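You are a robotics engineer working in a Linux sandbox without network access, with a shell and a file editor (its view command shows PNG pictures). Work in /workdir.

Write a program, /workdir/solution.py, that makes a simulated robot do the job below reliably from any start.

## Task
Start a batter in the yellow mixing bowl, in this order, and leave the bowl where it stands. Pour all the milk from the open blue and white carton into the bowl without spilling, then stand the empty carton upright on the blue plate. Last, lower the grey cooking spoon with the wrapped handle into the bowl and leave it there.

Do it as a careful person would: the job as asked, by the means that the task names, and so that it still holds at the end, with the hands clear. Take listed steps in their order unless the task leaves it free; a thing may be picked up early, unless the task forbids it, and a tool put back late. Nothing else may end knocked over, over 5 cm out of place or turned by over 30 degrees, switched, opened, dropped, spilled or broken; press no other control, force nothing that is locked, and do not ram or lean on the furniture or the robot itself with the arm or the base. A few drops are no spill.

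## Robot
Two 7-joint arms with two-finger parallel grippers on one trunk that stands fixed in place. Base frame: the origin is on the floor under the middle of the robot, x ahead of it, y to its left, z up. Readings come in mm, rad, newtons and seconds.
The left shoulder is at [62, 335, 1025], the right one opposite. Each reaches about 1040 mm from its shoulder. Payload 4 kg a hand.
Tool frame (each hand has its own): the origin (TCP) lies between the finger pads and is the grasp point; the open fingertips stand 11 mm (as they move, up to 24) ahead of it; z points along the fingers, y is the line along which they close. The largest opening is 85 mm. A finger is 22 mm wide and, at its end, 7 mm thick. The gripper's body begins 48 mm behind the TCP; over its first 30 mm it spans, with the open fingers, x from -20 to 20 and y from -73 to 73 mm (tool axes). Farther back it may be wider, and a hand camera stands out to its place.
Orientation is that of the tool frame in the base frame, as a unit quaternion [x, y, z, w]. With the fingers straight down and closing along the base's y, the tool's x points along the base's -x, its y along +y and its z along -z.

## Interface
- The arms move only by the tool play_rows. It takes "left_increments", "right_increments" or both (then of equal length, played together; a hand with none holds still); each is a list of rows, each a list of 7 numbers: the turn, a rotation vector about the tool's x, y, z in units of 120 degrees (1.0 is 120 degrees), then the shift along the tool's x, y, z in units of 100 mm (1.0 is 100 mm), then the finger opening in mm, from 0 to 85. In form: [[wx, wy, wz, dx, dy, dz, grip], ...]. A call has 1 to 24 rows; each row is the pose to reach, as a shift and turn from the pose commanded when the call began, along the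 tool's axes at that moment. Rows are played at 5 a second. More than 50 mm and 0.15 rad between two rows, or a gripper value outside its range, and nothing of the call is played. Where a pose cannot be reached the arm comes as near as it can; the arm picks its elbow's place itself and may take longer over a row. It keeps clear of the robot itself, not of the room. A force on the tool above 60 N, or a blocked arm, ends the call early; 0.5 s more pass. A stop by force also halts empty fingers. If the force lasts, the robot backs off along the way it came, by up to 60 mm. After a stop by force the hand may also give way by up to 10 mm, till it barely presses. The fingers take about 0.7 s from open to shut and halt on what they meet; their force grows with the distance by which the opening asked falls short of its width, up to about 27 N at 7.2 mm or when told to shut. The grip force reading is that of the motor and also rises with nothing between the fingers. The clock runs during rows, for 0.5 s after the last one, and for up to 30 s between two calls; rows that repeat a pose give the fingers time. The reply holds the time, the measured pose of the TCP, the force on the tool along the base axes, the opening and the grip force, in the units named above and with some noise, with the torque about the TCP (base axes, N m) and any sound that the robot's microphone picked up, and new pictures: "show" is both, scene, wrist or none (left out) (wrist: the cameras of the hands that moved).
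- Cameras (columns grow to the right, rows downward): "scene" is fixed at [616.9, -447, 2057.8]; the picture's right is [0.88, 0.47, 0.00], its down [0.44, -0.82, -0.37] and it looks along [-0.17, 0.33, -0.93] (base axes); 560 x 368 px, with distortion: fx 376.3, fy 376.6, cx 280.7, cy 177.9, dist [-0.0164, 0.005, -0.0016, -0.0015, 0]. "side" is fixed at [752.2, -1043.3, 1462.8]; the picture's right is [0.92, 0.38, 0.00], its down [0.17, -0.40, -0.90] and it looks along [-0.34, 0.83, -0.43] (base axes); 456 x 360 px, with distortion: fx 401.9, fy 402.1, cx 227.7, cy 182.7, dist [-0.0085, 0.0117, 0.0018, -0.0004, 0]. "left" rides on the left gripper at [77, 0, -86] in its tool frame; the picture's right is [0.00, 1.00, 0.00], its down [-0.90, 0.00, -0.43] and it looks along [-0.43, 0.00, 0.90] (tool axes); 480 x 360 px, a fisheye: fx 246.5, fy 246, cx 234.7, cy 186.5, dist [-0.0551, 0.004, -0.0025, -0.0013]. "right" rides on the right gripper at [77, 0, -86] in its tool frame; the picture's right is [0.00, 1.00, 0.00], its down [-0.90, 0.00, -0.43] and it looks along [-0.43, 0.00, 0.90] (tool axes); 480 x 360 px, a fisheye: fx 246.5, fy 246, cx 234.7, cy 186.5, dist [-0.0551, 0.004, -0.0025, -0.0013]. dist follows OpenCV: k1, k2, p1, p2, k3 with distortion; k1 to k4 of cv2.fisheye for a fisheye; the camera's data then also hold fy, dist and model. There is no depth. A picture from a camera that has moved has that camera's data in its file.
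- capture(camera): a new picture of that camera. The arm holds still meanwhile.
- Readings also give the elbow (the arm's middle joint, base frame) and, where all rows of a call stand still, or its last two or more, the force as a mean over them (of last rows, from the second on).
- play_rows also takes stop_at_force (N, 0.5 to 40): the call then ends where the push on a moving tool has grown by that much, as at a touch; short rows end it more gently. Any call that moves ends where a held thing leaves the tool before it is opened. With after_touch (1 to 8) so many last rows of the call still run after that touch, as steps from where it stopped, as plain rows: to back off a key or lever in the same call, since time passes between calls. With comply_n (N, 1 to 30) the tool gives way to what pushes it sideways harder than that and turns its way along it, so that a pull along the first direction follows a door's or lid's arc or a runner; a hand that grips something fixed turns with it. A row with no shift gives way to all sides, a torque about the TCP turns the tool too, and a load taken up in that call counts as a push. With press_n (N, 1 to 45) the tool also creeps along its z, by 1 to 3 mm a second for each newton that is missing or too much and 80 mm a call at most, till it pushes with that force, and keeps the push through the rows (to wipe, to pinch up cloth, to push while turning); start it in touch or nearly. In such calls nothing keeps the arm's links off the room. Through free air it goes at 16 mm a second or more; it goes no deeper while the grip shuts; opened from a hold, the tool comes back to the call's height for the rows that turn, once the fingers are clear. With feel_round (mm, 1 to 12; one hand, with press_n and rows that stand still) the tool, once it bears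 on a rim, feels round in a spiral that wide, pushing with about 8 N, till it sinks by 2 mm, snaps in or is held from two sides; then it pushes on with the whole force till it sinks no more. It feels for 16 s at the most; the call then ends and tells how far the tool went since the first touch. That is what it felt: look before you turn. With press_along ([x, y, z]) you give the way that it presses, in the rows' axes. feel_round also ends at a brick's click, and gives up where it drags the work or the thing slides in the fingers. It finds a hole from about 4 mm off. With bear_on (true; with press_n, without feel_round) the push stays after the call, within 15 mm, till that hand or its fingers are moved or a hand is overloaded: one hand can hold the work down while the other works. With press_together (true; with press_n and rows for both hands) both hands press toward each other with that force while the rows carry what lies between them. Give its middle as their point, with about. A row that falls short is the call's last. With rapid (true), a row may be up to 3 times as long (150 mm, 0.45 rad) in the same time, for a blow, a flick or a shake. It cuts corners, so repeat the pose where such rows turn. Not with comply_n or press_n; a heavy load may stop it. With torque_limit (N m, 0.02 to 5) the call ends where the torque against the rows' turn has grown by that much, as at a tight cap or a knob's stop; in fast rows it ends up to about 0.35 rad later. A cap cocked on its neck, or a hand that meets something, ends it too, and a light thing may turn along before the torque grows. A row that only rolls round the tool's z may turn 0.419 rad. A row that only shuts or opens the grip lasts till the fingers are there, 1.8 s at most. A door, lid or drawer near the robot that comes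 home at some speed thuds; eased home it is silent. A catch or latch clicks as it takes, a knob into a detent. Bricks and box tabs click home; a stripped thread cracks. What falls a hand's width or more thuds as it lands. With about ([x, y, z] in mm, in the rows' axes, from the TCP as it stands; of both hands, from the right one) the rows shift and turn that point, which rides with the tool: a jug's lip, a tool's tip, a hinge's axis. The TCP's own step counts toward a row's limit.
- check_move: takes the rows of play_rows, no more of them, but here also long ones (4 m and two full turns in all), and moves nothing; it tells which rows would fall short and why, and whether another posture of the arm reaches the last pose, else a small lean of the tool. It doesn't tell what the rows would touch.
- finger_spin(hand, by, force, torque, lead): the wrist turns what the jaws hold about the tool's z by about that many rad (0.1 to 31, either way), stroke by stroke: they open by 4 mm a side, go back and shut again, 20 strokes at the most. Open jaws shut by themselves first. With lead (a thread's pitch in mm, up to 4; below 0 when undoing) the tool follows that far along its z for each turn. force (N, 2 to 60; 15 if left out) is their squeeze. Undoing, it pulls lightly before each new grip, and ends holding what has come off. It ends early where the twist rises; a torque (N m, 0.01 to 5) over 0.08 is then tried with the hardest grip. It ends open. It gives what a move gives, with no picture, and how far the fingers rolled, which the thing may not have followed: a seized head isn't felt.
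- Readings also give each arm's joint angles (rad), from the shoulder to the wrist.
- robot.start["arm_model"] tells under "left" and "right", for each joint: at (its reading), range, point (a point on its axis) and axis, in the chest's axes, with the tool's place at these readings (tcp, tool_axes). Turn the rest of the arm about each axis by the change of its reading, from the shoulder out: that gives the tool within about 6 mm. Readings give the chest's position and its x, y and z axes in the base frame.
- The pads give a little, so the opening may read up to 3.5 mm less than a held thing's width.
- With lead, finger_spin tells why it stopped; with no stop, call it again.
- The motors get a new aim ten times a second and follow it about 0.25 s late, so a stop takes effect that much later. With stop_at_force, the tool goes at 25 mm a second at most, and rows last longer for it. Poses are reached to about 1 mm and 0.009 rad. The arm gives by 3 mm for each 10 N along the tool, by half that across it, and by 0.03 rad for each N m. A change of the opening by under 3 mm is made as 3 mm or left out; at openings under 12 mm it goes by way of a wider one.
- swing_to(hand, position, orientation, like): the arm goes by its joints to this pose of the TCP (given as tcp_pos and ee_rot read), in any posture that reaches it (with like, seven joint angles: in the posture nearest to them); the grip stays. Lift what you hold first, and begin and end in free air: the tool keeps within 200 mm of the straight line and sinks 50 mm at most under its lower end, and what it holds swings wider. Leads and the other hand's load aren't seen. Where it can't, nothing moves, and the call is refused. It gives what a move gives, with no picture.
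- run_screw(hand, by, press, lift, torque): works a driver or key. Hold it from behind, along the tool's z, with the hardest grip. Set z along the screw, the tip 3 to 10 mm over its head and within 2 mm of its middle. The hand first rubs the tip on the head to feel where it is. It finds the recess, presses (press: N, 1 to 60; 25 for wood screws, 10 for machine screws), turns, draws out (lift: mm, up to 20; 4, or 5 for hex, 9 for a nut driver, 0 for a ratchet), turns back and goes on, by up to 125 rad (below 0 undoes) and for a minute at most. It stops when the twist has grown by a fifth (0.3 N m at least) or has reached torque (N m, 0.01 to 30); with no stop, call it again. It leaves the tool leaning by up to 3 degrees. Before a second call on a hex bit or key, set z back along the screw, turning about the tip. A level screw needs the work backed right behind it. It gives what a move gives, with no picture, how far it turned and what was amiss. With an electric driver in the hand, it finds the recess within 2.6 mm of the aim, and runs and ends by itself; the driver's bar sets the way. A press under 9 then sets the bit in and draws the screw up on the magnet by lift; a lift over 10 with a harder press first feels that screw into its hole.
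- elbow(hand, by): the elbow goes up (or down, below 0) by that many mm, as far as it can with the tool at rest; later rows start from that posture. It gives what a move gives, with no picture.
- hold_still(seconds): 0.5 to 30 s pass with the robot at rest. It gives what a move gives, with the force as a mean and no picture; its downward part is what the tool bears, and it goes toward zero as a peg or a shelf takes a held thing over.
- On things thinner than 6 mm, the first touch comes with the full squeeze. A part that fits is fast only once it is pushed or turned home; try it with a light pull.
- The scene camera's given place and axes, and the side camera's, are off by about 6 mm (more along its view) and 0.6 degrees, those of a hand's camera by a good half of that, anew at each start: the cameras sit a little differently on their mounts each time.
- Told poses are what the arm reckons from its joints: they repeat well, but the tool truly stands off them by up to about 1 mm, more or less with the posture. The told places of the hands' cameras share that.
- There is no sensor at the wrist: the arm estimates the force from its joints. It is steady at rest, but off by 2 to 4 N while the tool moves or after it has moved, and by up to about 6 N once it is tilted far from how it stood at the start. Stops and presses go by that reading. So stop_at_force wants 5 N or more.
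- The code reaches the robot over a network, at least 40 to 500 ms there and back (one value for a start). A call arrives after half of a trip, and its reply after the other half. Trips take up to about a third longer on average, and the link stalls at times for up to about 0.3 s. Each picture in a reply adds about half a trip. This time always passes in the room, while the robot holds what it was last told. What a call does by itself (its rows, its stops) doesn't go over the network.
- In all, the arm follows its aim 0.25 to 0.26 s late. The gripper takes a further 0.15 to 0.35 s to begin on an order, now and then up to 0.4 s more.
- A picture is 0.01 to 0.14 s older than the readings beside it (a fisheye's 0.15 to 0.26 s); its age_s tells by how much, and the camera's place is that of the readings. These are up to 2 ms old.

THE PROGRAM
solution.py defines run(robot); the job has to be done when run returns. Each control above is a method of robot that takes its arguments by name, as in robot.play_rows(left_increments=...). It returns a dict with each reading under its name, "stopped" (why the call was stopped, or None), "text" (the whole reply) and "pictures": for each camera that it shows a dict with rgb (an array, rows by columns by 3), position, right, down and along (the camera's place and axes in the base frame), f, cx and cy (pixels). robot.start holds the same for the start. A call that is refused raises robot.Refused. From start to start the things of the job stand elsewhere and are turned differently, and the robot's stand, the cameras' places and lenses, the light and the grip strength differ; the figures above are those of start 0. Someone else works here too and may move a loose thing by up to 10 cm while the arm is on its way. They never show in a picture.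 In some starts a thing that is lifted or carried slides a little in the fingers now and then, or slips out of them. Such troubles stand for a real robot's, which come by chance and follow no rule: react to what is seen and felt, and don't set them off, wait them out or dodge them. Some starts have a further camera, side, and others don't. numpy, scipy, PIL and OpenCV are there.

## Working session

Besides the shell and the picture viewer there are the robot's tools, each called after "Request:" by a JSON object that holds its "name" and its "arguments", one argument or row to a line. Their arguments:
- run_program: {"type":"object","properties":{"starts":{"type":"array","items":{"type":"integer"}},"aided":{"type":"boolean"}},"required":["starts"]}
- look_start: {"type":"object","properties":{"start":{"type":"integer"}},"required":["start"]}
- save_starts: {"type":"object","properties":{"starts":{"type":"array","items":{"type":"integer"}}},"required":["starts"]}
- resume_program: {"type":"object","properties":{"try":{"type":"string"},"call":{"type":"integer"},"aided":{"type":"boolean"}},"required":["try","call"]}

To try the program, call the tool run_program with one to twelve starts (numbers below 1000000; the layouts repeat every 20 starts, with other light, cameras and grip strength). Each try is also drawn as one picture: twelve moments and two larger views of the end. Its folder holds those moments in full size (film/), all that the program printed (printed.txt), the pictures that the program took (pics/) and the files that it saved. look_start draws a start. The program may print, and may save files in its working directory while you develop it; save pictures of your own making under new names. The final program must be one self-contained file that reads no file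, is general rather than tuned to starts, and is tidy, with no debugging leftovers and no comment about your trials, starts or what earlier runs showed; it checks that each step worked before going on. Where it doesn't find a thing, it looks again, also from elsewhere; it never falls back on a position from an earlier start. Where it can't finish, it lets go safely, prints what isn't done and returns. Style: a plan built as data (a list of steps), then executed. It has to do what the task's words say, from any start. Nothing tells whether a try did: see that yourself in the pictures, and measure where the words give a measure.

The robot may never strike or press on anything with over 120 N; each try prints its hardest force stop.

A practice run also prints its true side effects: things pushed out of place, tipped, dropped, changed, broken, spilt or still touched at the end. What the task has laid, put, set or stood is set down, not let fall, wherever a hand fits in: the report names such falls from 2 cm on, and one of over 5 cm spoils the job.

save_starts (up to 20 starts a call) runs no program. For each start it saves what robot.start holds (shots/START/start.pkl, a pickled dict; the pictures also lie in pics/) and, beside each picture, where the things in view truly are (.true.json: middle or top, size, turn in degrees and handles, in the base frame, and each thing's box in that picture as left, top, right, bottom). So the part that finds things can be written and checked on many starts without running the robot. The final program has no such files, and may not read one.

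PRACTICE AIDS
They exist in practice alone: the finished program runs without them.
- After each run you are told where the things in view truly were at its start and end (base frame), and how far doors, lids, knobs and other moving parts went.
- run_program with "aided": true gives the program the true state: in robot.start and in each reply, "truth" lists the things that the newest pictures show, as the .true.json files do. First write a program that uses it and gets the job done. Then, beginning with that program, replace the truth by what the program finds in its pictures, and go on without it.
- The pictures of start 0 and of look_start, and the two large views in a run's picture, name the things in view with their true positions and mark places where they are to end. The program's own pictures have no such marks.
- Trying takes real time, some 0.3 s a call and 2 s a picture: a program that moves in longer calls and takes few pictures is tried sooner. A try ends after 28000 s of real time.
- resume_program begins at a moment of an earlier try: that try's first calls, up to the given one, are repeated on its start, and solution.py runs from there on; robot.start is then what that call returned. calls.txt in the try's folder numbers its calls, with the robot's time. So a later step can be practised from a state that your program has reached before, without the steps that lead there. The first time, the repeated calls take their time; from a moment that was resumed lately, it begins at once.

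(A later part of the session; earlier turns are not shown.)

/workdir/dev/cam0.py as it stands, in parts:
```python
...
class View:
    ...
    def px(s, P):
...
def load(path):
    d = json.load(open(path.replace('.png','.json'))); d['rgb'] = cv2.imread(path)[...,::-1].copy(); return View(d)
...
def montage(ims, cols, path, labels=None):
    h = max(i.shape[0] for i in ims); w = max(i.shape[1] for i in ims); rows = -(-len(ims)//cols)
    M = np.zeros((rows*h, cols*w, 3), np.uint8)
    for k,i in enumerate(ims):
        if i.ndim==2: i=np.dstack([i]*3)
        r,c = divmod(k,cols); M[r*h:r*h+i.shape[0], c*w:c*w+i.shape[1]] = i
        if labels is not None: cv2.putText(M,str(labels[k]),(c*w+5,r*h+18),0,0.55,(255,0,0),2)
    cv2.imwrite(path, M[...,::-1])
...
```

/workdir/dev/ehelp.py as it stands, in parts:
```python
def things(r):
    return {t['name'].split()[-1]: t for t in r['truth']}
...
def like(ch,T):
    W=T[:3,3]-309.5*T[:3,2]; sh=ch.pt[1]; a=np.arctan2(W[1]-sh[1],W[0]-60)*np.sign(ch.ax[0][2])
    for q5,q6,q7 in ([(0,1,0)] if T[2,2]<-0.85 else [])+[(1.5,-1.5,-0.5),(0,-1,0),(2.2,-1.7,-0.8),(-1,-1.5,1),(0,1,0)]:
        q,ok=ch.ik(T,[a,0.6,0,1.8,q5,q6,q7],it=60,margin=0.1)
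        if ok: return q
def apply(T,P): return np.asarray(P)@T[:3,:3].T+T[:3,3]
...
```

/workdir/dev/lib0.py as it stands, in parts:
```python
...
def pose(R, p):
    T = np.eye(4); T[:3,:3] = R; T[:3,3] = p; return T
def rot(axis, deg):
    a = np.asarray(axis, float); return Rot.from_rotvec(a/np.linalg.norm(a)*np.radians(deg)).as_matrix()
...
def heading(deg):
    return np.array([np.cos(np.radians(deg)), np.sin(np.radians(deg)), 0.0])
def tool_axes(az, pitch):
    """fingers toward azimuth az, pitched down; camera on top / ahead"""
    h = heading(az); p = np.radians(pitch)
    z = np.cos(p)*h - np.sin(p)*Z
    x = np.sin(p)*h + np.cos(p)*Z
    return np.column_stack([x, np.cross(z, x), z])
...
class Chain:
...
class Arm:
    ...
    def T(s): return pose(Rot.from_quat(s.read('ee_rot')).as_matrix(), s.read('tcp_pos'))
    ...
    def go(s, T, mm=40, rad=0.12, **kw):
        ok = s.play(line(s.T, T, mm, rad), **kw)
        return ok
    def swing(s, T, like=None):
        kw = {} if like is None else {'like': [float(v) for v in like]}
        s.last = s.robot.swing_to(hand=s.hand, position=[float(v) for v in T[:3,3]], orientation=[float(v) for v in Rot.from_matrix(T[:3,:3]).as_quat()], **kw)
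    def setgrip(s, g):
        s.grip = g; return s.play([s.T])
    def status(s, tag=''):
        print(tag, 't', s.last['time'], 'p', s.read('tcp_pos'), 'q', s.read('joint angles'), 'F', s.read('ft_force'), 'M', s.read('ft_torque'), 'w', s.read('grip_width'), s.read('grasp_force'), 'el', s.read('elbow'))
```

View /workdir/pics/z2.png

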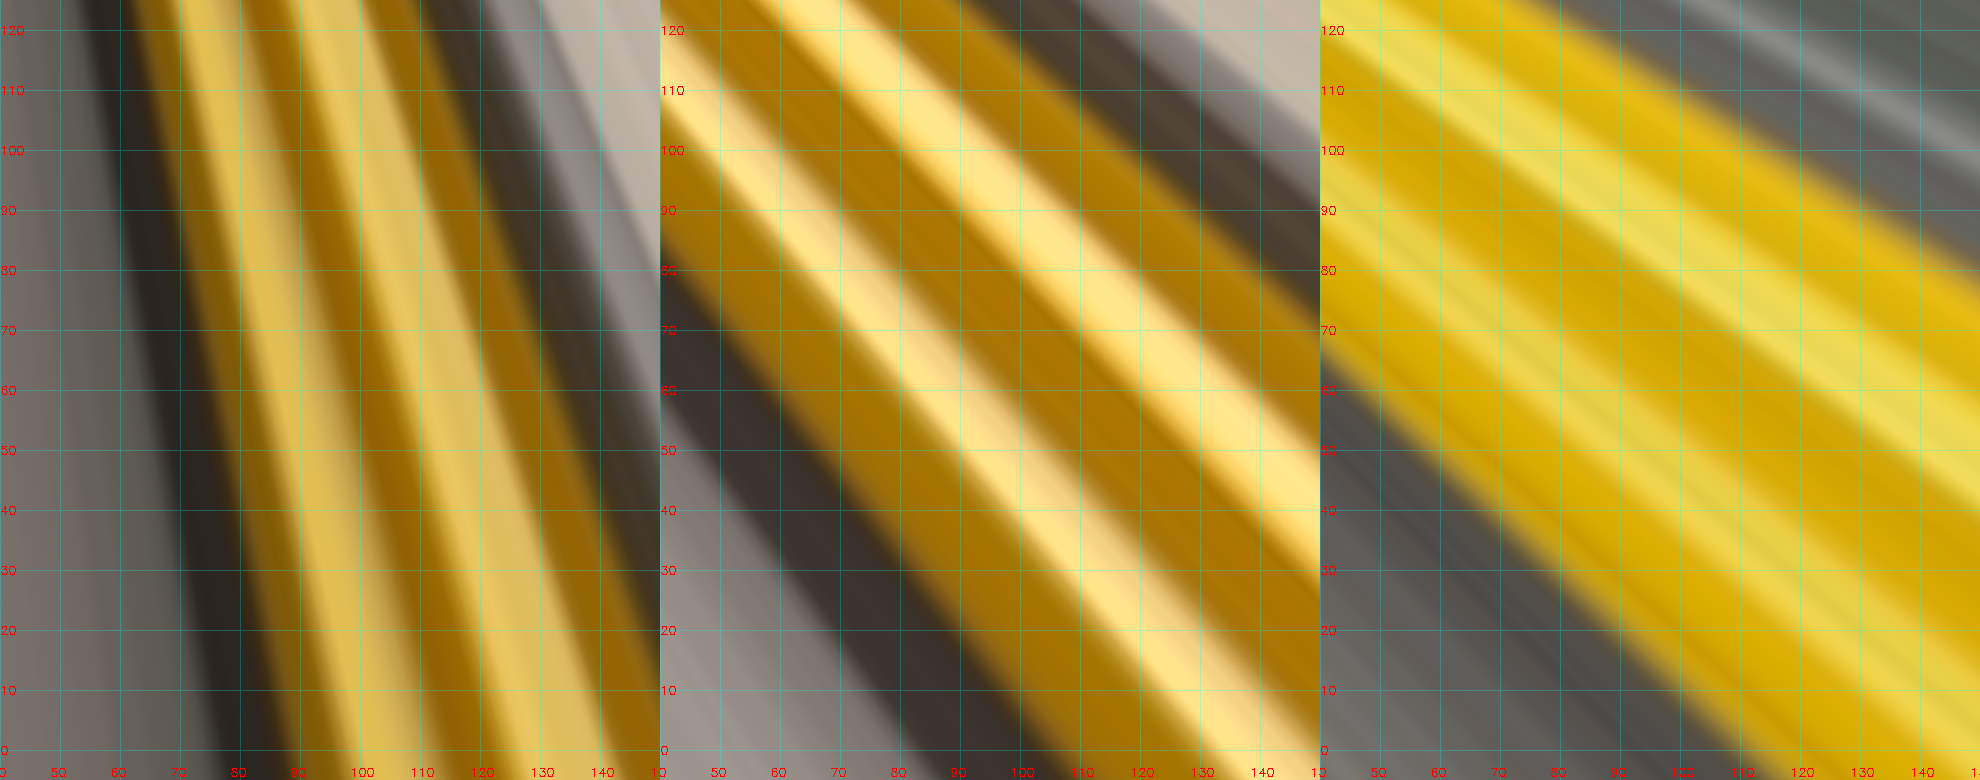

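View /workdir/pics/z.png

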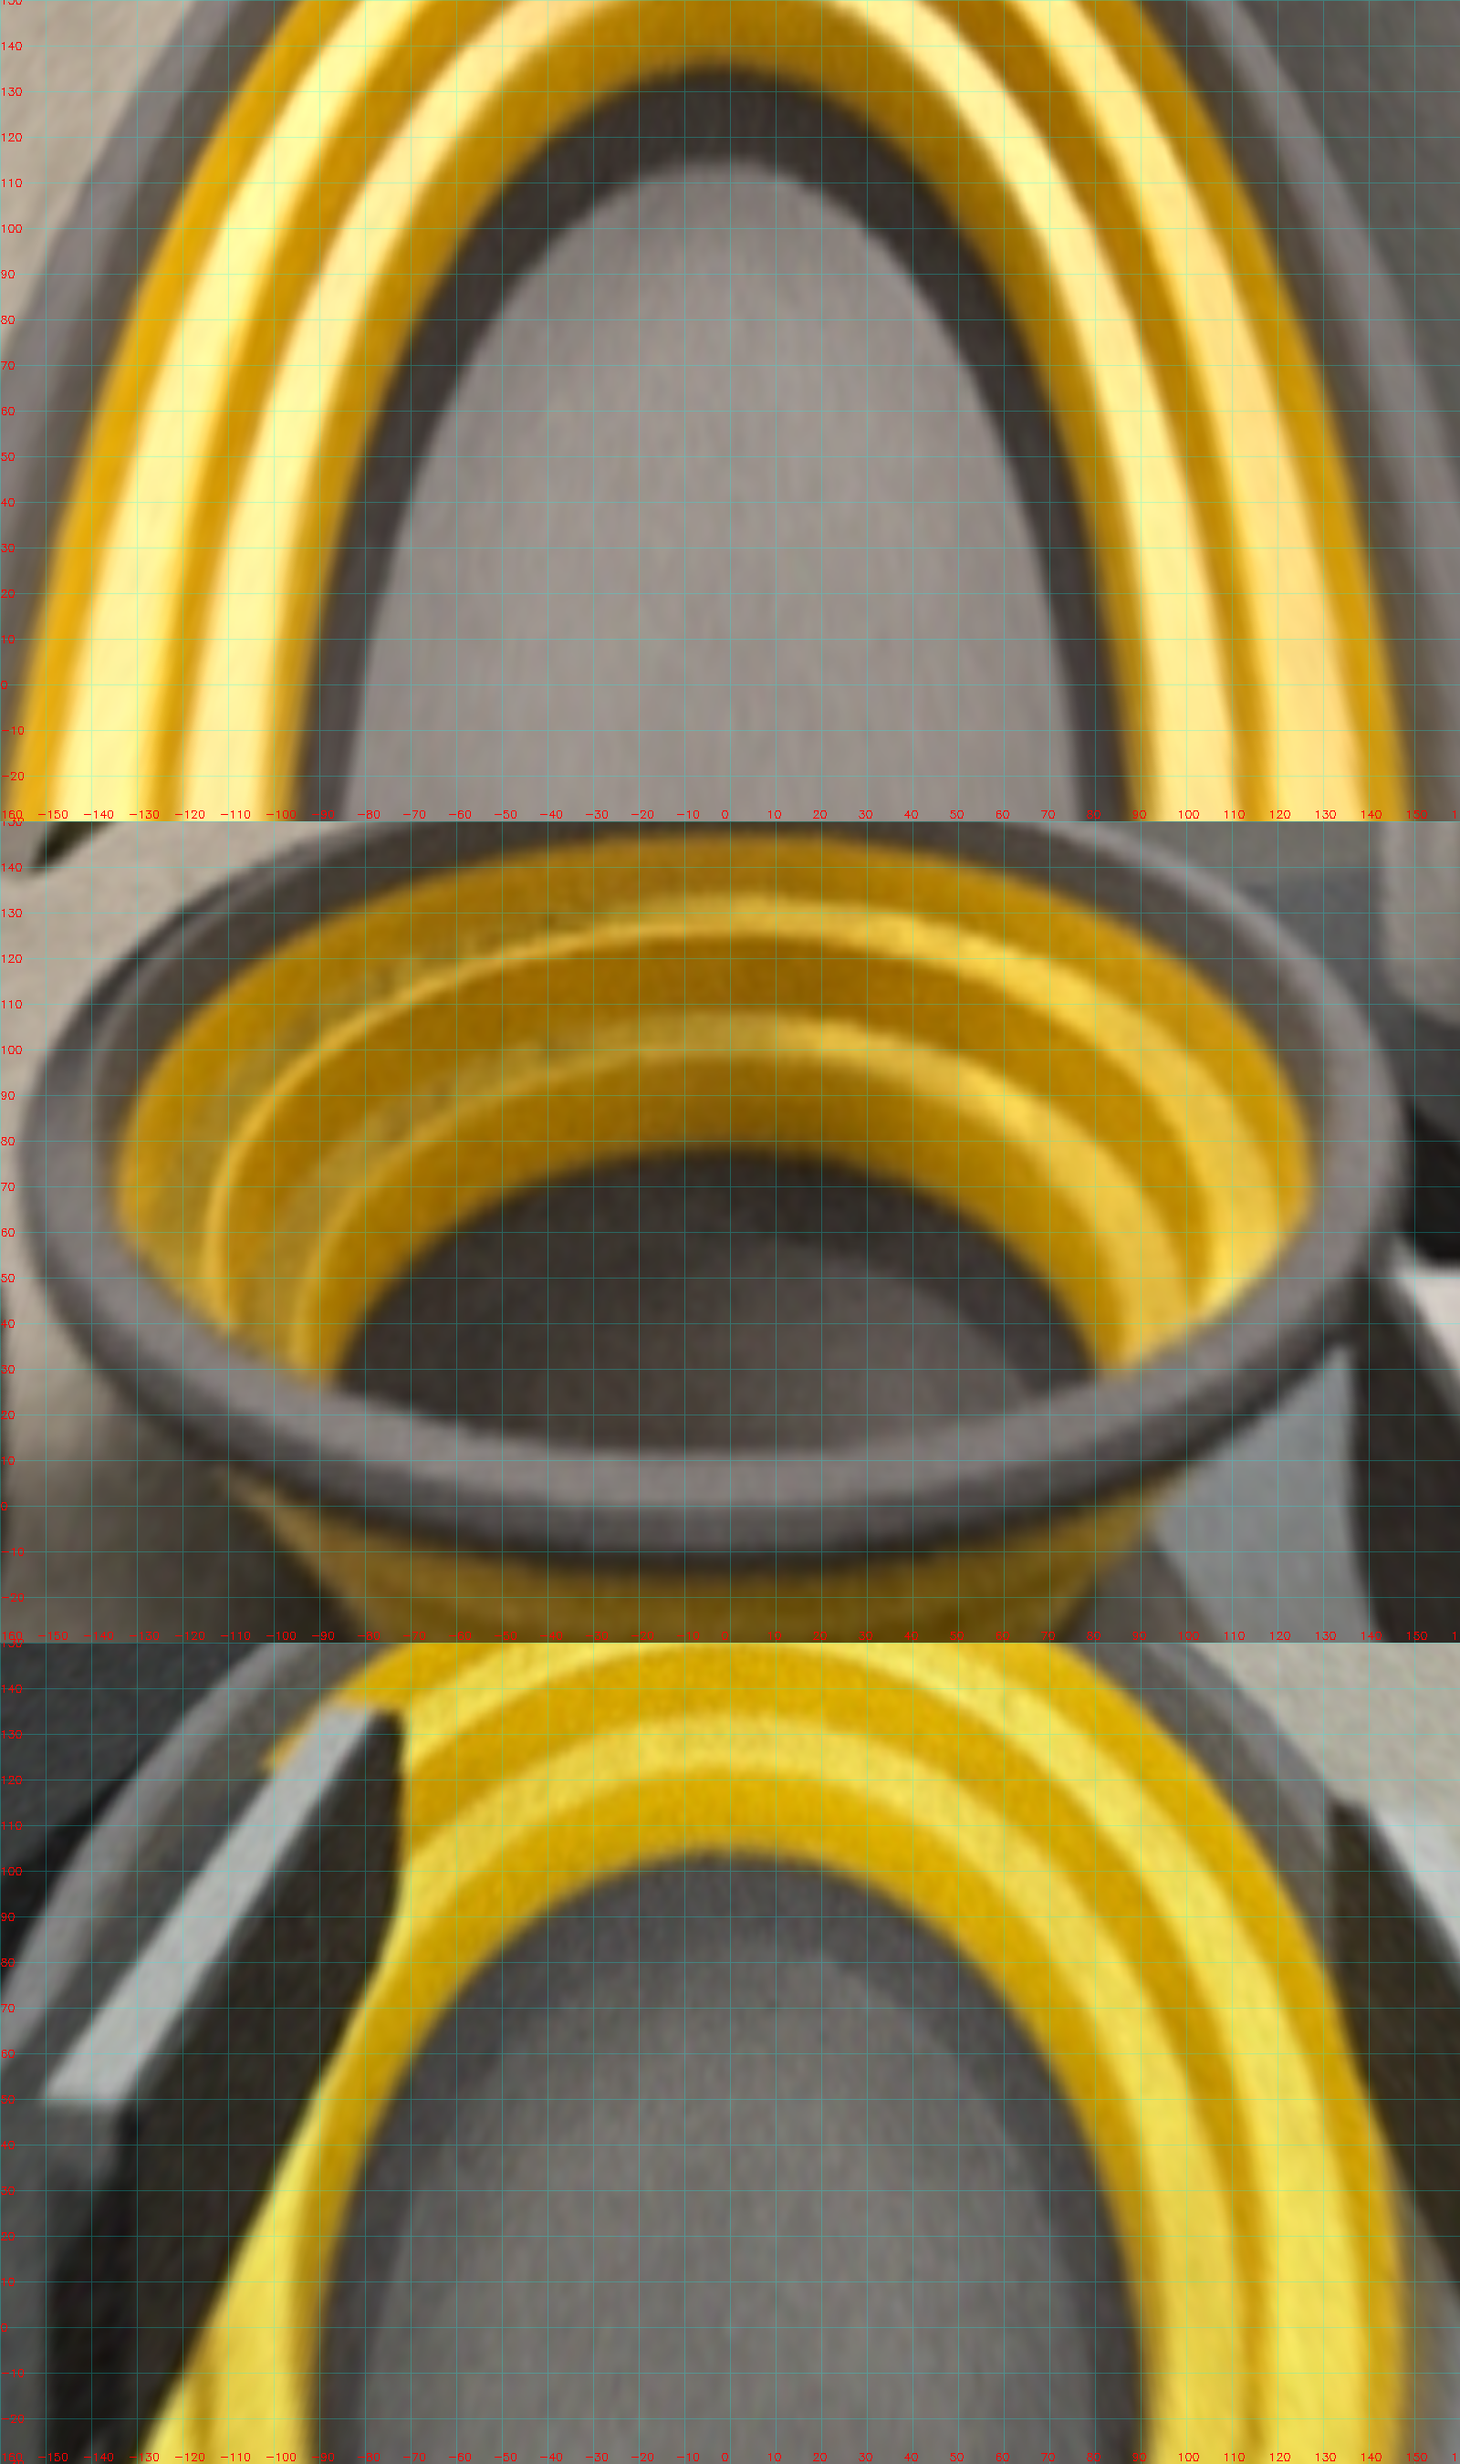

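```bash
cd /workdir/dev; cat > e4.py <<'E'
def up(d): return pose(np.eye(3),[0,0,d])
def run(robot):
    th = things(robot.start)
    L = Arm(robot,'left'); cl = Chain(robot.start,'left')
    b = np.array(th['bowl']['centre'])
    rt = {528:66,664:70,590:74,592:78,574:82}[int(th['carton']['centre'][0])]
    s = np.array(th['spoon']['centre']); sy = th['spoon']['yaw']
    S = pose(rot(Z,sy),[s[0],s[1],850]); G = pose(tool_axes(0,80),[-115,0,24])
    L.swing(up(150)@S@G,like(cl,up(150)@S@G)); L.status('L'); r=robot.capture(camera='left')
    s = np.array(things(r)['spoon']['centre']); sy = things(r)['spoon']['yaw']; S = pose(rot(Z,sy),[s[0],s[1],850])
    L.grip=65; L.go(up(50)@S@G); L.go(S@G,mm=5); L.status('at'); 
    L.setgrip(0); L.status('grip')
    S1 = up(15)@S@pose(np.eye(3),[-45,0,0])
    L.go(up(8)@S@G,mm=4); L.go(S1@G,mm=10); L.go(up(150)@S1@G,mm=20); L.status('lift')
    tip=np.array([161,0,1.])
    def sp(az,pitch,r,z):
        Rm=rot(Z,az)@rot(Y,pitch)
        return pose(Rm,np.r_[b[:2],z]+heading(az)*r-Rm@tip)@G
    az=-90
    L.go(sp(az,10,40,1020),mm=25)
    L.go(sp(az,30,50,900),mm=15)
    L.go(sp(az,27,60,861),mm=6)
    L.go(sp(az,25,rt,860),mm=3); L.status(f'in {rt}')
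    for p in [24,23,22]:
        L.go(sp(az,p,rt,858),mm=2); L.status(f'p {p}')
        r=robot.capture(camera='left'); print(things(r).get('spoon'), things(r)['bowl']['centre'],apply(L.T@np.linalg.inv(G),[0,0,18]))
    L.setgrip(42); L.status('open'); r=robot.capture(camera='left'); print(things(r).get('spoon'))
    L.setgrip(65); L.status('open'); r=robot.capture(camera='left'); print(things(r).get('spoon'))
    L.go(L.T@pose(np.eye(3),[0,0,-120]),mm=10); r=robot.capture(camera='left'); print(things(r).get('spoon'))
    robot.hold_still(seconds=10); r=robot.capture(camera='side'); print(things(r).get('spoon'))
E
cat lib0.py ehelp.py e4.py > ../solution.py
```

```text
(no output)
```

Request:
{"name": "run_program", "arguments": {
  "starts": [0,1,2,4,7],
  "aided": true
}}

```text
start 0: the program ran to its end; ended at 52 s after 26 calls; force stops 0; side effects: none; picture: runs/006_start0/film.png
truly, at the start (base frame, mm): blue milk carton middle [528.0, -424.0, 948.0], turned -93.0 degrees; yellow mixing bowl middle [488.0, -11.0, 906.0], turned 90.0 degrees; side plate middle [747.0, -198.0, 860.0], turned -2.0 degrees; grey cooking spoon middle [538.0, 258.0, 868.0], turned -112.0 degrees
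truly, at the end (base frame, mm): blue milk carton middle [528.0, -424.0, 948.0], turned -93.0 degrees; yellow mixing bowl middle [488.0, -11.0, 906.0], turned 90.0 degrees; side plate middle [747.0, -198.0, 860.0], turned -2.0 degrees; grey cooking spoon middle [490.0, 60.0, 953.0], turned -88.0 degrees; left shallow island drawer middle [632.0, 60.0, 720.0], slid to 0.0 (shut 0.0, open 430.0); carton cap middle [450.0, -220.0, 857.0], turned 90.0 degrees
truly, parts that move: left shallow island drawer slides from 0 (shut) to 430 (open) mm: 0 at the start, 0 to 0 on the way, 0 at the end
9, 0.239, 1.133, 1.874] F [-1.1, 0.3, 5.1] M [0.03, -0.19, 0.0] w 35.7 26.4 el [324.9, 465.0, 1323.0]
lift t 15.9 p [598.0, 406.6, 1039.5] q [-0.457, 0.724, -0.562, 0.929, 0.199, 1.642, 1.969] F [-1.7, -0.4, 0.3] M [0.02, -0.39, 0.08] w 35.7 26.8 el [305.0, 458.1, 1342.1]
in 66 t 25.0 p [487.8, 163.1, 997.1] q [0.232, 0.534, -0.476, 1.396, 0.443, 1.449, 0.803] F [1.2, 1.0, -0.5] M [-0.28, 0.14, 0.16] w 35.7 26.3 el [268.0, 286.8, 1387.8]
p 24 t 26.7 p [488.0, 165.9, 992.1] q [0.218, 0.525, -0.478, 1.426, 0.44, 1.412, 0.805] F [0.5, 0.5, 0.0] M [-0.11, 0.0, 0.18] w 35.7 27.0 el [264.9, 291.1, 1390.1]
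{'name': 'grey cooking spoon', 'centre': [488.0, 64.0, 938.0], 'size': [324.0, 61.0, 39.0], 'yaw': -90.0, 'tilt': 25, 'foot_top_z': [851.0, 1025.0]} [488.0, -11.0, 906.0] [488.48935794  63.55806346 939.30901068]
p 23 t 28.7 p [488.5, 168.1, 987.3] q [0.188, 0.524, -0.487, 1.442, 0.421, 1.384, 0.827] F [-0.2, 0.5, 2.3] M [-0.26, -0.01, 0.07] w 35.7 26.3 el [265.1, 296.9, 1391.2]
{'name': 'grey cooking spoon', 'centre': [488.0, 65.0, 937.0], 'size': [324.0, 61.0, 39.0], 'yaw': -90.0, 'tilt': 23, 'foot_top_z': [855.0, 1020.0]} [488.0, -11.0, 906.0] [488.29240065  64.22879357 937.58351   ]
p 22 t 30.7 p [487.3, 169.9, 982.3] q [0.173, 0.522, -0.489, 1.461, 0.412, 1.361, 0.834] F [0.7, 0.4, 2.2] M [-0.18, 0.05, 0.07] w 35.7 25.9 el [264.9, 299.9, 1391.0]
{'name': 'grey cooking spoon', 'centre': [487.0, 63.0, 942.0], 'size': [324.0, 61.0, 39.0], 'yaw': -90.0, 'tilt': 19, 'foot_top_z': [871.0, 1013.0]} [488.0, -11.0, 906.0] [486.93490184  65.39331011 933.93453224]
open t 33.1 p [487.3, 170.0, 982.3] q [0.173, 0.522, -0.489, 1.461, 0.412, 1.361, 0.834] F [0.6, 0.8, 1.2] M [-0.11, 0.05, 0.06] w 42.5 0.0 el [264.9, 299.9, 1391.0]
{'name': 'grey cooking spoon', 'centre': [490.0, 61.0, 949.0], 'size': [324.0, 61.0, 39.0], 'yaw': -88.0, 'tilt': 10, 'foot_top_z': [903.0, 995.0]}
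open t 35.4 p [487.3, 170.0, 982.3] q [0.173, 0.522, -0.489, 1.461, 0.412, 1.361, 0.836] F [0.6, 0.9, 1.2] M [-0.11, 0.06, 0.07] w 65.3 0.0 el [264.9, 299.9, 1391.0]
{'name': 'grey cooking spoon', 'centre': [490.0, 60.0, 955.0], 'size': [324.0, 61.0, 39.0], 'yaw': -88.0, 'tilt': 4, 'foot_top_z': [924.0, 986.0]}
{'name': 'grey cooking spoon', 'centre': [490.0, 60.0, 953.0], 'size': [324.0, 61.0, 39.0], 'yaw': -88.0, 'tilt': 6, 'foot_top_z': [918.0, 989.0]}
{'name': 'grey cooking spoon', 'centre': [491.0, 60.0, 953.0], 'size': [324.0, 61.0, 39.0], 'yaw': -87.0, 'tilt': 6, 'foot_top_z': [918.0, 989.0]}

start 1: the program ran to its end; ended at 44 s after 26 calls; force stops 0; side effects: none; picture: runs/006_start1/film.png
truly, at the start (base frame, mm): blue milk carton middle [664.0, -371.0, 948.0], turned 166.0 degrees; yellow mixing bowl middle [538.0, -61.0, 906.0], turned 90.0 degrees; side plate middle [923.0, -152.0, 860.0], turned -112.0 degrees; grey cooking spoon middle [588.0, 208.0, 868.0], turned -112.0 degrees
truly, at the end (base frame, mm): blue milk carton middle [664.0, -371.0, 948.0], turned 166.0 degrees; yellow mixing bowl middle [538.0, -62.0, 906.0], turned 90.0 degrees; side plate middle [923.0, -152.0, 860.0], turned -112.0 degrees; grey cooking spoon middle [540.0, 7.0, 933.0], turned -89.0 degrees; left shallow island drawer middle [682.0, 10.0, 720.0], slid to 0.0 (shut 0.0, open 430.0); carton cap middle [500.0, -270.0, 857.0], turned 90.0 degrees
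truly, parts that move: left shallow island drawer slides from 0 (shut) to 430 (open) mm: 0 at the start, 0 to 0 on the way, 0 at the end
23, 1.798] F [-1.7, 1.2, 1.8] M [-0.38, -0.12, -0.03] w 35.6 41.5 el [367.1, 433.0, 1293.8]
lift t 14.2 p [647.6, 355.5, 1038.9] q [-0.288, 0.841, -0.529, 0.688, 0.22, 1.738, 1.885] F [-0.1, 0.7, -0.4] M [-0.28, 0.06, -0.15] w 35.6 41.8 el [356.8, 423.9, 1307.9]
in 70 t 21.9 p [538.3, 108.9, 998.0] q [0.379, 0.691, -0.375, 1.096, 0.433, 1.573, 0.841] F [-1.1, 1.0, 0.5] M [-0.48, -0.06, -0.08] w 35.6 41.7 el [310.1, 237.2, 1350.1]
p 24 t 23.3 p [537.1, 111.9, 991.7] q [0.361, 0.675, -0.38, 1.141, 0.428, 1.524, 0.836] F [-0.4, 0.1, -1.0] M [-0.26, -0.1, -0.04] w 35.6 41.4 el [306.9, 243.2, 1354.9]
{'name': 'grey cooking spoon', 'centre': [536.0, 10.0, 938.0], 'size': [324.0, 61.0, 39.0], 'yaw': -91.0, 'tilt': 25, 'foot_top_z': [852.0, 1025.0]} [538.0, -61.0, 906.0] [537.01638214   9.25428772 939.49989694]
p 23 t 24.8 p [538.1, 113.5, 987.3] q [0.347, 0.675, -0.384, 1.154, 0.419, 1.506, 0.843] F [-0.6, -0.4, 0.6] M [-0.24, -0.07, -0.06] w 35.6 41.8 el [308.1, 247.1, 1354.2]
{'name': 'grey cooking spoon', 'centre': [536.0, 10.0, 935.0], 'size': [324.0, 61.0, 39.0], 'yaw': -91.0, 'tilt': 24, 'foot_top_z': [851.0, 1020.0]} [538.0, -61.0, 906.0] [537.94655655  10.1229623  936.56377496]
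p 22 t 26.2 p [538.5, 116.5, 983.5] q [0.319, 0.667, -0.391, 1.18, 0.401, 1.473, 0.852] F [-0.9, 0.2, 4.5] M [-0.28, 0.0, -0.03] w 35.6 41.3 el [307.2, 253.9, 1357.1]
{'name': 'grey cooking spoon', 'centre': [537.0, 12.0, 935.0], 'size': [324.0, 61.0, 39.0], 'yaw': -91.0, 'tilt': 22, 'foot_top_z': [855.0, 1015.0]} [538.0, -59.0, 909.0] [538.96237209  11.85849175 935.42775267]
open t 27.7 p [538.5, 116.8, 982.1] q [0.323, 0.67, -0.389, 1.178, 0.403, 1.477, 0.85] F [-0.3, -0.5, 0.7] M [-0.11, 0.02, -0.1] w 42.0 0.1 el [308.2, 252.9, 1356.0]
{'name': 'grey cooking spoon', 'centre': [540.0, 7.0, 933.0], 'size': [324.0, 61.0, 39.0], 'yaw': -89.0, 'tilt': 24, 'foot_top_z': [847.0, 1018.0]}
open t 29.3 p [538.5, 116.8, 982.1] q [0.323, 0.67, -0.391, 1.178, 0.403, 1.477, 0.85] F [-0.4, -0.6, 0.7] M [-0.1, 0.0, -0.11] w 65.2 0.1 el [308.2, 252.9, 1356.0]
{'name': 'grey cooking spoon', 'centre': [540.0, 7.0, 933.0], 'size': [324.0, 61.0, 39.0], 'yaw': -89.0, 'tilt': 24, 'foot_top_z': [847.0, 1018.0]}
{'name': 'grey cooking spoon', 'centre': [540.0, 7.0, 933.0], 'size': [324.0, 61.0, 39.0], 'yaw': -89.0, 'tilt': 24, 'foot_top_z': [847.0, 1018.0]}
{'name': 'grey cooking spoon', 'centre': [540.0, 7.0, 933.0], 'size': [324.0, 61.0, 39.0], 'yaw': -89.0, 'tilt': 24, 'foot_top_z': [847.0, 1018.0]}

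start 2: the program ran to its end; ended at 47 s after 26 calls; force stops 0; side effects: none; picture: runs/006_start2/film.png
truly, at the start (base frame, mm): blue milk carton middle [590.0, -504.0, 948.0], turned -120.0 degrees; yellow mixing bowl middle [538.0, -61.0, 906.0], turned 90.0 degrees; side plate middle [895.0, -421.0, 860.0], turned 35.0 degrees; grey cooking spoon middle [588.0, 208.0, 868.0], turned -112.0 degrees
truly, at the end (base frame, mm): blue milk carton middle [590.0, -504.0, 948.0], turned -120.0 degrees; yellow mixing bowl middle [537.0, -61.0, 906.0], turned 89.0 degrees; side plate middle [895.0, -421.0, 860.0], turned 35.0 degrees; grey cooking spoon middle [541.0, 7.0, 932.0], turned -88.0 degrees; left shallow island drawer middle [682.0, 10.0, 720.0], slid to 0.0 (shut 0.0, open 430.0); carton cap middle [500.0, -270.0, 857.0], turned 90.0 degrees
truly, parts that move: left shallow island drawer slides from 0 (shut) to 430 (open) mm: 0 at the start, 0 to 0 on the way, 0 at the end
03] F [-1.1, -0.6, 2.0] M [0.24, -0.34, 0.0] w 36.0 41.6 el [366.0, 433.8, 1294.0]
lift t 14.4 p [647.9, 355.8, 1038.8] q [-0.288, 0.843, -0.531, 0.686, 0.222, 1.738, 1.887] F [-1.2, -0.1, -0.7] M [0.1, -0.26, -0.06] w 36.0 41.3 el [357.0, 423.8, 1307.2]
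in 74 t 23.0 p [537.8, 105.9, 997.4] q [0.386, 0.691, -0.375, 1.098, 0.438, 1.566, 0.829] F [-0.7, -0.3, -0.2] M [0.29, -0.19, -0.06] w 35.6 41.5 el [309.0, 235.1, 1351.1]
p 24 t 24.5 p [538.1, 107.6, 991.8] q [0.367, 0.682, -0.382, 1.129, 0.428, 1.529, 0.833] F [-1.0, -0.4, 0.1] M [0.24, -0.25, 0.08] w 35.6 41.2 el [307.9, 241.1, 1352.8]
{'name': 'grey cooking spoon', 'centre': [538.0, 6.0, 939.0], 'size': [324.0, 61.0, 39.0], 'yaw': -90.0, 'tilt': 24, 'foot_top_z': [854.0, 1025.0]} [538.0, -61.0, 906.0] [538.47506716   4.81697044 939.8720869 ]
p 23 t 26.1 p [538.1, 109.6, 986.4] q [0.351, 0.682, -0.386, 1.145, 0.415, 1.51, 0.838] F [-0.9, -0.7, -0.5] M [0.16, -0.16, -0.01] w 35.6 42.5 el [309.1, 244.8, 1353.0]
{'name': 'grey cooking spoon', 'centre': [538.0, 7.0, 935.0], 'size': [324.0, 61.0, 39.0], 'yaw': -90.0, 'tilt': 24, 'foot_top_z': [851.0, 1019.0]} [538.0, -61.0, 906.0] [537.99145488   6.07260706 935.97116768]
p 22 t 27.9 p [538.5, 112.2, 984.7] q [0.328, 0.674, -0.394, 1.162, 0.401, 1.487, 0.852] F [-1.7, -0.6, 2.8] M [-0.03, -0.35, -0.02] w 35.6 41.6 el [309.1, 252.1, 1355.1]
{'name': 'grey cooking spoon', 'centre': [538.0, 7.0, 937.0], 'size': [324.0, 61.0, 39.0], 'yaw': -90.0, 'tilt': 22, 'foot_top_z': [859.0, 1016.0]} [538.0, -61.0, 906.0] [538.13564174   7.55766746 936.62870415]
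open t 29.8 p [538.1, 112.2, 983.0] q [0.332, 0.675, -0.393, 1.168, 0.407, 1.484, 0.846] F [-1.4, -0.2, 0.6] M [0.09, -0.26, -0.03] w 42.0 0.1 el [309.1, 251.0, 1355.0]
{'name': 'grey cooking spoon', 'centre': [541.0, 7.0, 932.0], 'size': [324.0, 61.0, 39.0], 'yaw': -88.0, 'tilt': 24, 'foot_top_z': [848.0, 1017.0]}
open t 31.3 p [538.1, 112.2, 983.1] q [0.332, 0.675, -0.393, 1.168, 0.407, 1.484, 0.846] F [-1.4, -0.2, 0.3] M [0.11, -0.25, -0.03] w 65.2 0.0 el [309.1, 251.0, 1355.0]
{'name': 'grey cooking spoon', 'centre': [541.0, 7.0, 932.0], 'size': [324.0, 61.0, 39.0], 'yaw': -88.0, 'tilt': 24, 'foot_top_z': [848.0, 1017.0]}
{'name': 'grey cooking spoon', 'centre': [541.0, 7.0, 932.0], 'size': [324.0, 61.0, 39.0], 'yaw': -88.0, 'tilt': 24, 'foot_top_z': [848.0, 1017.0]}
{'name': 'grey cooking spoon', 'centre': [541.0, 7.0, 932.0], 'size': [324.0, 61.0, 39.0], 'yaw': -88.0, 'tilt': 24, 'foot_top_z': [848.0, 1017.0]}

start 4: the program ran to its end; ended at 43 s after 26 calls; force stops 0; side effects: none; picture: runs/006_start4/film.png
truly, at the start (base frame, mm): blue milk carton middle [592.0, -442.0, 948.0], turned 16.0 degrees; yellow mixing bowl middle [588.0, -61.0, 906.0], turned 90.0 degrees; side plate middle [954.0, -80.0, 860.0], turned 106.0 degrees; grey cooking spoon middle [638.0, 208.0, 868.0], turned -112.0 degrees
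truly, at the end (base frame, mm): blue milk carton middle [592.0, -442.0, 948.0], turned 16.0 degrees; yellow mixing bowl middle [588.0, -63.0, 906.0], turned 90.0 degrees; side plate middle [954.0, -80.0, 860.0], turned 106.0 degrees; grey cooking spoon middle [592.0, 6.0, 933.0], turned -87.0 degrees; left shallow island drawer middle [732.0, 10.0, 720.0], slid to 0.0 (shut 0.0, open 430.0); carton cap middle [550.0, -270.0, 857.0], turned 90.0 degrees
truly, parts that move: left shallow island drawer slides from 0 (shut) to 430 (open) mm: 0 at the start, 0 to 0 on the way, 0 at the end
, 0.243, 1.361, 1.845] F [1.2, -0.4, 4.2] M [0.07, 0.13, -0.09] w 36.0 41.8 el [401.1, 419.0, 1255.2]
lift t 14.2 p [697.9, 356.5, 1038.7] q [-0.127, 1.108, -0.447, 0.054, 0.262, 2.058, 1.981] F [0.0, 0.0, 0.9] M [0.28, -0.15, -0.15] w 36.0 41.9 el [432.0, 383.0, 1215.0]
in 78 t 22.6 p [588.4, 101.0, 998.2] q [0.407, 0.81, -0.326, 0.857, 0.45, 1.66, 0.923] F [-0.3, 1.8, 0.2] M [-0.01, 0.03, -0.1] w 36.0 41.3 el [340.9, 215.0, 1315.9]
p 24 t 24.0 p [587.5, 103.0, 991.3] q [0.386, 0.803, -0.335, 0.89, 0.435, 1.628, 0.92] F [-0.2, -0.2, 0.3] M [0.21, -0.12, -0.05] w 36.0 41.5 el [341.0, 222.0, 1319.1]
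{'name': 'grey cooking spoon', 'centre': [589.0, 2.0, 937.0], 'size': [324.0, 61.0, 39.0], 'yaw': -89.0, 'tilt': 25, 'foot_top_z': [851.0, 1024.0]} [588.0, -63.0, 906.0] [5.87653135e+02 3.63231762e-01 9.39082471e+02]
p 23 t 25.2 p [588.6, 106.7, 986.5] q [0.367, 0.799, -0.34, 0.909, 0.424, 1.606, 0.929] F [0.1, -1.2, 0.1] M [0.29, -0.05, 0.09] w 36.0 41.2 el [341.9, 227.9, 1320.1]
{'name': 'grey cooking spoon', 'centre': [590.0, 4.0, 934.0], 'size': [324.0, 61.0, 39.0], 'yaw': -89.0, 'tilt': 24, 'foot_top_z': [850.0, 1019.0]} [588.0, -63.0, 906.0] [588.53625293   3.18062502 936.05463411]
p 22 t 26.5 p [588.0, 107.6, 985.0] q [0.347, 0.782, -0.351, 0.948, 0.41, 1.566, 0.927] F [0.5, -0.9, 3.2] M [0.18, 0.02, -0.07] w 36.0 41.1 el [339.2, 235.0, 1324.9]
{'name': 'grey cooking spoon', 'centre': [590.0, 4.0, 936.0], 'size': [324.0, 61.0, 39.0], 'yaw': -89.0, 'tilt': 22, 'foot_top_z': [856.0, 1016.0]} [588.0, -63.0, 906.0] [588.31153464   2.89014238 937.07559429]
open t 27.8 p [588.0, 108.6, 982.4] q [0.346, 0.78, -0.351, 0.956, 0.41, 1.559, 0.925] F [0.8, -1.6, -0.1] M [0.19, 0.04, 0.0] w 42.5 0.2 el [338.8, 236.2, 1325.2]
{'name': 'grey cooking spoon', 'centre': [592.0, 6.0, 933.0], 'size': [324.0, 61.0, 39.0], 'yaw': -87.0, 'tilt': 25, 'foot_top_z': [846.0, 1019.0]}
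open t 29.1 p [588.0, 108.5, 982.4] q [0.346, 0.78, -0.351, 0.956, 0.41, 1.559, 0.925] F [0.7, -1.3, -0.3] M [0.16, 0.02, 0.01] w 65.2 0.1 el [338.8, 236.2, 1325.2]
{'name': 'grey cooking spoon', 'centre': [592.0, 6.0, 933.0], 'size': [324.0, 61.0, 39.0], 'yaw': -87.0, 'tilt': 25, 'foot_top_z': [846.0, 1019.0]}
{'name': 'grey cooking spoon', 'centre': [592.0, 6.0, 933.0], 'size': [324.0, 61.0, 39.0], 'yaw': -87.0, 'tilt': 25, 'foot_top_z': [846.0, 1019.0]}
{'name': 'grey cooking spoon', 'centre': [592.0, 6.0, 933.0], 'size': [324.0, 61.0, 39.0], 'yaw': -87.0, 'tilt': 25, 'foot_top_z': [846.0, 1019.0]}

start 7: the program ran to its end; ended at 50 s after 26 calls; force stops 0; side effects: none; picture: runs/006_start7/film.png
truly, at the start (base frame, mm): blue milk carton middle [574.0, -421.0, 948.0], turned -12.0 degrees; yellow mixing bowl middle [538.0, 39.0, 906.0], turned 90.0 degrees; side plate middle [802.0, -283.0, 860.0], turned 67.0 degrees; grey cooking spoon middle [588.0, 308.0, 868.0], turned -112.0 degrees
truly, at the end (base frame, mm): blue milk carton middle [574.0, -421.0, 948.0], turned -12.0 degrees; yellow mixing bowl middle [538.0, 32.0, 906.0], turned 89.0 degrees; side plate middle [802.0, -283.0, 860.0], turned 67.0 degrees; grey cooking spoon middle [541.0, 100.0, 932.0], turned -88.0 degrees; left shallow island drawer middle [682.0, 110.0, 720.0], slid to 0.0 (shut 0.0, open 430.0); carton cap middle [500.0, -170.0, 857.0], turned 90.0 degrees
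truly, parts that move: left shallow island drawer slides from 0 (shut) to 430 (open) mm: 0 at the start, 0 to 0 on the way, 0 at the end
958] F [0.0, -0.6, 0.8] M [-0.15, -0.04, 0.02] w 36.0 33.7 el [354.1, 485.2, 1282.0]
lift t 15.9 p [648.0, 456.1, 1040.4] q [-0.407, 0.916, -0.532, 0.524, 0.267, 1.843, 2.065] F [-1.2, 1.0, 0.8] M [-0.29, -0.22, 0.08] w 36.0 34.1 el [362.0, 467.0, 1283.9]
in 82 t 24.9 p [538.1, 198.1, 997.4] q [0.159, 0.599, -0.457, 1.283, 0.473, 1.473, 0.916] F [-0.2, 1.0, 0.2] M [-0.09, 0.06, -0.05] w 36.0 33.6 el [292.8, 299.1, 1374.0]
p 24 t 26.5 p [538.9, 199.2, 991.5] q [0.145, 0.599, -0.463, 1.302, 0.468, 1.447, 0.925] F [-0.8, 0.7, -1.2] M [-0.16, -0.16, 0.04] w 36.0 33.7 el [293.2, 302.0, 1374.0]
{'name': 'grey cooking spoon', 'centre': [539.0, 97.0, 938.0], 'size': [324.0, 61.0, 39.0], 'yaw': -90.0, 'tilt': 25, 'foot_top_z': [851.0, 1025.0]} [538.0, 33.0, 906.0] [538.59414596  96.70146812 939.01231178]
p 23 t 28.3 p [537.5, 201.2, 988.9] q [0.124, 0.586, -0.468, 1.328, 0.454, 1.414, 0.93] F [-0.7, -1.0, 2.0] M [-0.17, -0.11, 0.0] w 36.0 33.4 el [289.0, 308.1, 1376.9]
{'name': 'grey cooking spoon', 'centre': [538.0, 98.0, 938.0], 'size': [324.0, 61.0, 39.0], 'yaw': -90.0, 'tilt': 23, 'foot_top_z': [855.0, 1021.0]} [538.0, 33.0, 907.0] [537.92468706  97.6100271  938.60151934]
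p 22 t 30.4 p [538.0, 206.1, 984.9] q [0.101, 0.588, -0.471, 1.337, 0.442, 1.4, 0.948] F [-1.7, 3.0, 7.3] M [-0.26, -0.25, 0.05] w 36.0 33.7 el [290.9, 313.1, 1376.1]
{'name': 'grey cooking spoon', 'centre': [539.0, 101.0, 938.0], 'size': [324.0, 61.0, 39.0], 'yaw': -90.0, 'tilt': 22, 'foot_top_z': [860.0, 1016.0]} [539.0, 36.0, 910.0] [537.89394892 101.73677746 936.22447706]
open t 32.9 p [537.8, 206.3, 984.4] q [0.101, 0.588, -0.471, 1.337, 0.443, 1.4, 0.948] F [-1.2, -0.1, 0.9] M [-0.23, -0.2, -0.06] w 42.5 0.1 el [290.9, 313.1, 1376.1]
{'name': 'grey cooking spoon', 'centre': [541.0, 100.0, 932.0], 'size': [324.0, 61.0, 39.0], 'yaw': -88.0, 'tilt': 24, 'foot_top_z': [847.0, 1018.0]}
open t 34.7 p [537.8, 206.3, 984.4] q [0.101, 0.588, -0.471, 1.337, 0.443, 1.4, 0.948] F [-1.2, -0.1, 1.0] M [-0.24, -0.17, -0.06] w 65.2 0.0 el [290.9, 313.1, 1376.1]
{'name': 'grey cooking spoon', 'centre': [541.0, 100.0, 932.0], 'size': [324.0, 61.0, 39.0], 'yaw': -88.0, 'tilt': 24, 'foot_top_z': [847.0, 1018.0]}
{'name': 'grey cooking spoon', 'centre': [541.0, 100.0, 932.0], 'size': [324.0, 61.0, 39.0], 'yaw': -88.0, 'tilt': 24, 'foot_top_z': [847.0, 1018.0]}
{'name': 'grey cooking spoon', 'centre': [541.0, 100.0, 932.0], 'size': [324.0, 61.0, 39.0], 'yaw': -88.0, 'tilt': 24, 'foot_top_z': [847.0, 1018.0]}
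```

```bash
cd /workdir/dev; cat > t4.py <<'E'
from cam0 import *
from lib0 import *
ims=[]
for s,h in [(0,'right'),(6,'right'),(9,'left'),(12,'right')]:
    d=pickle.load(open(f'../shots/{s}/start.pkl','rb')); v=View(d['pictures'][h])
    T=pose(Rot.from_quat(d[h+'_ee_rot']).as_matrix(),d[h+'_tcp_pos'])
    print(s,h,(np.linalg.inv(T)@np.r_[v.o,1]).round(1),(v.R@T[:3,:3]).round(4).tolist(),v.f,v.c,v.k,d[h+'_grip_width'])
    S=4; im=cv2.resize(v.rgb,None,fx=S,fy=S,interpolation=cv2.INTER_CUBIC)
    im=(255*(im/255.)**0.6).astype(np.uint8)
    for sg in (-1,1):
        C=[(x,sg*y,z) for x in (-11,11) for y in (42.5,49.5) for z in (-26,11)]
        for i in range(8):
            for j in range(i):
                if bin(i^j).count('1')==1:
                    P=np.linspace(C[i],C[j],10)@T[:3,:3].T+T[:3,3]
                    cv2.polylines(im,[((v.px(P)+0.5)*S-0.5).round().astype(np.int32)],False,(255,0,0),1)
    ims.append(im[200*S:320*S,70*S:410*S])
montage(ims,1,'../pics/z.png')
E
python3 t4.py
```

```text
0 right [ 77.4   0.6 -86.2   1. ] [[-0.0008, 1.0, 0.0018], [-0.9023, 0.0001, -0.4311], [-0.4311, -0.002, 0.9023]] [246.5 246. ] [234.7 186.5] [-0.0551  0.004  -0.0025 -0.0013] 85.3
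6 right [ 77.3   0.5 -86.    1. ] [[0.0006, 1.0, 0.0003], [-0.9024, 0.0007, -0.4309], [-0.4309, -0.0, 0.9024]] [246.5 246. ] [234.7 186.5] [-0.0551  0.004  -0.0025 -0.0013] 85.0
9 left [ 75.9  -0.3 -84.5   1. ] [[-0.0003, 1.0, -0.0015], [-0.9032, -0.0009, -0.4293], [-0.4293, 0.0012, 0.9032]] [246.5 246. ] [234.7 186.5] [-0.0551  0.004  -0.0025 -0.0013] 85.1
12 right [ 77.    0.1 -86.2   1. ] [[0.0003, 1.0, 0.0007], [-0.9026, 0.0005, -0.4305], [-0.4305, -0.0005, 0.9026]] [246.5 246. ] [234.7 186.5] [-0.0551  0.004  -0.0025 -0.0013] 85.1
```

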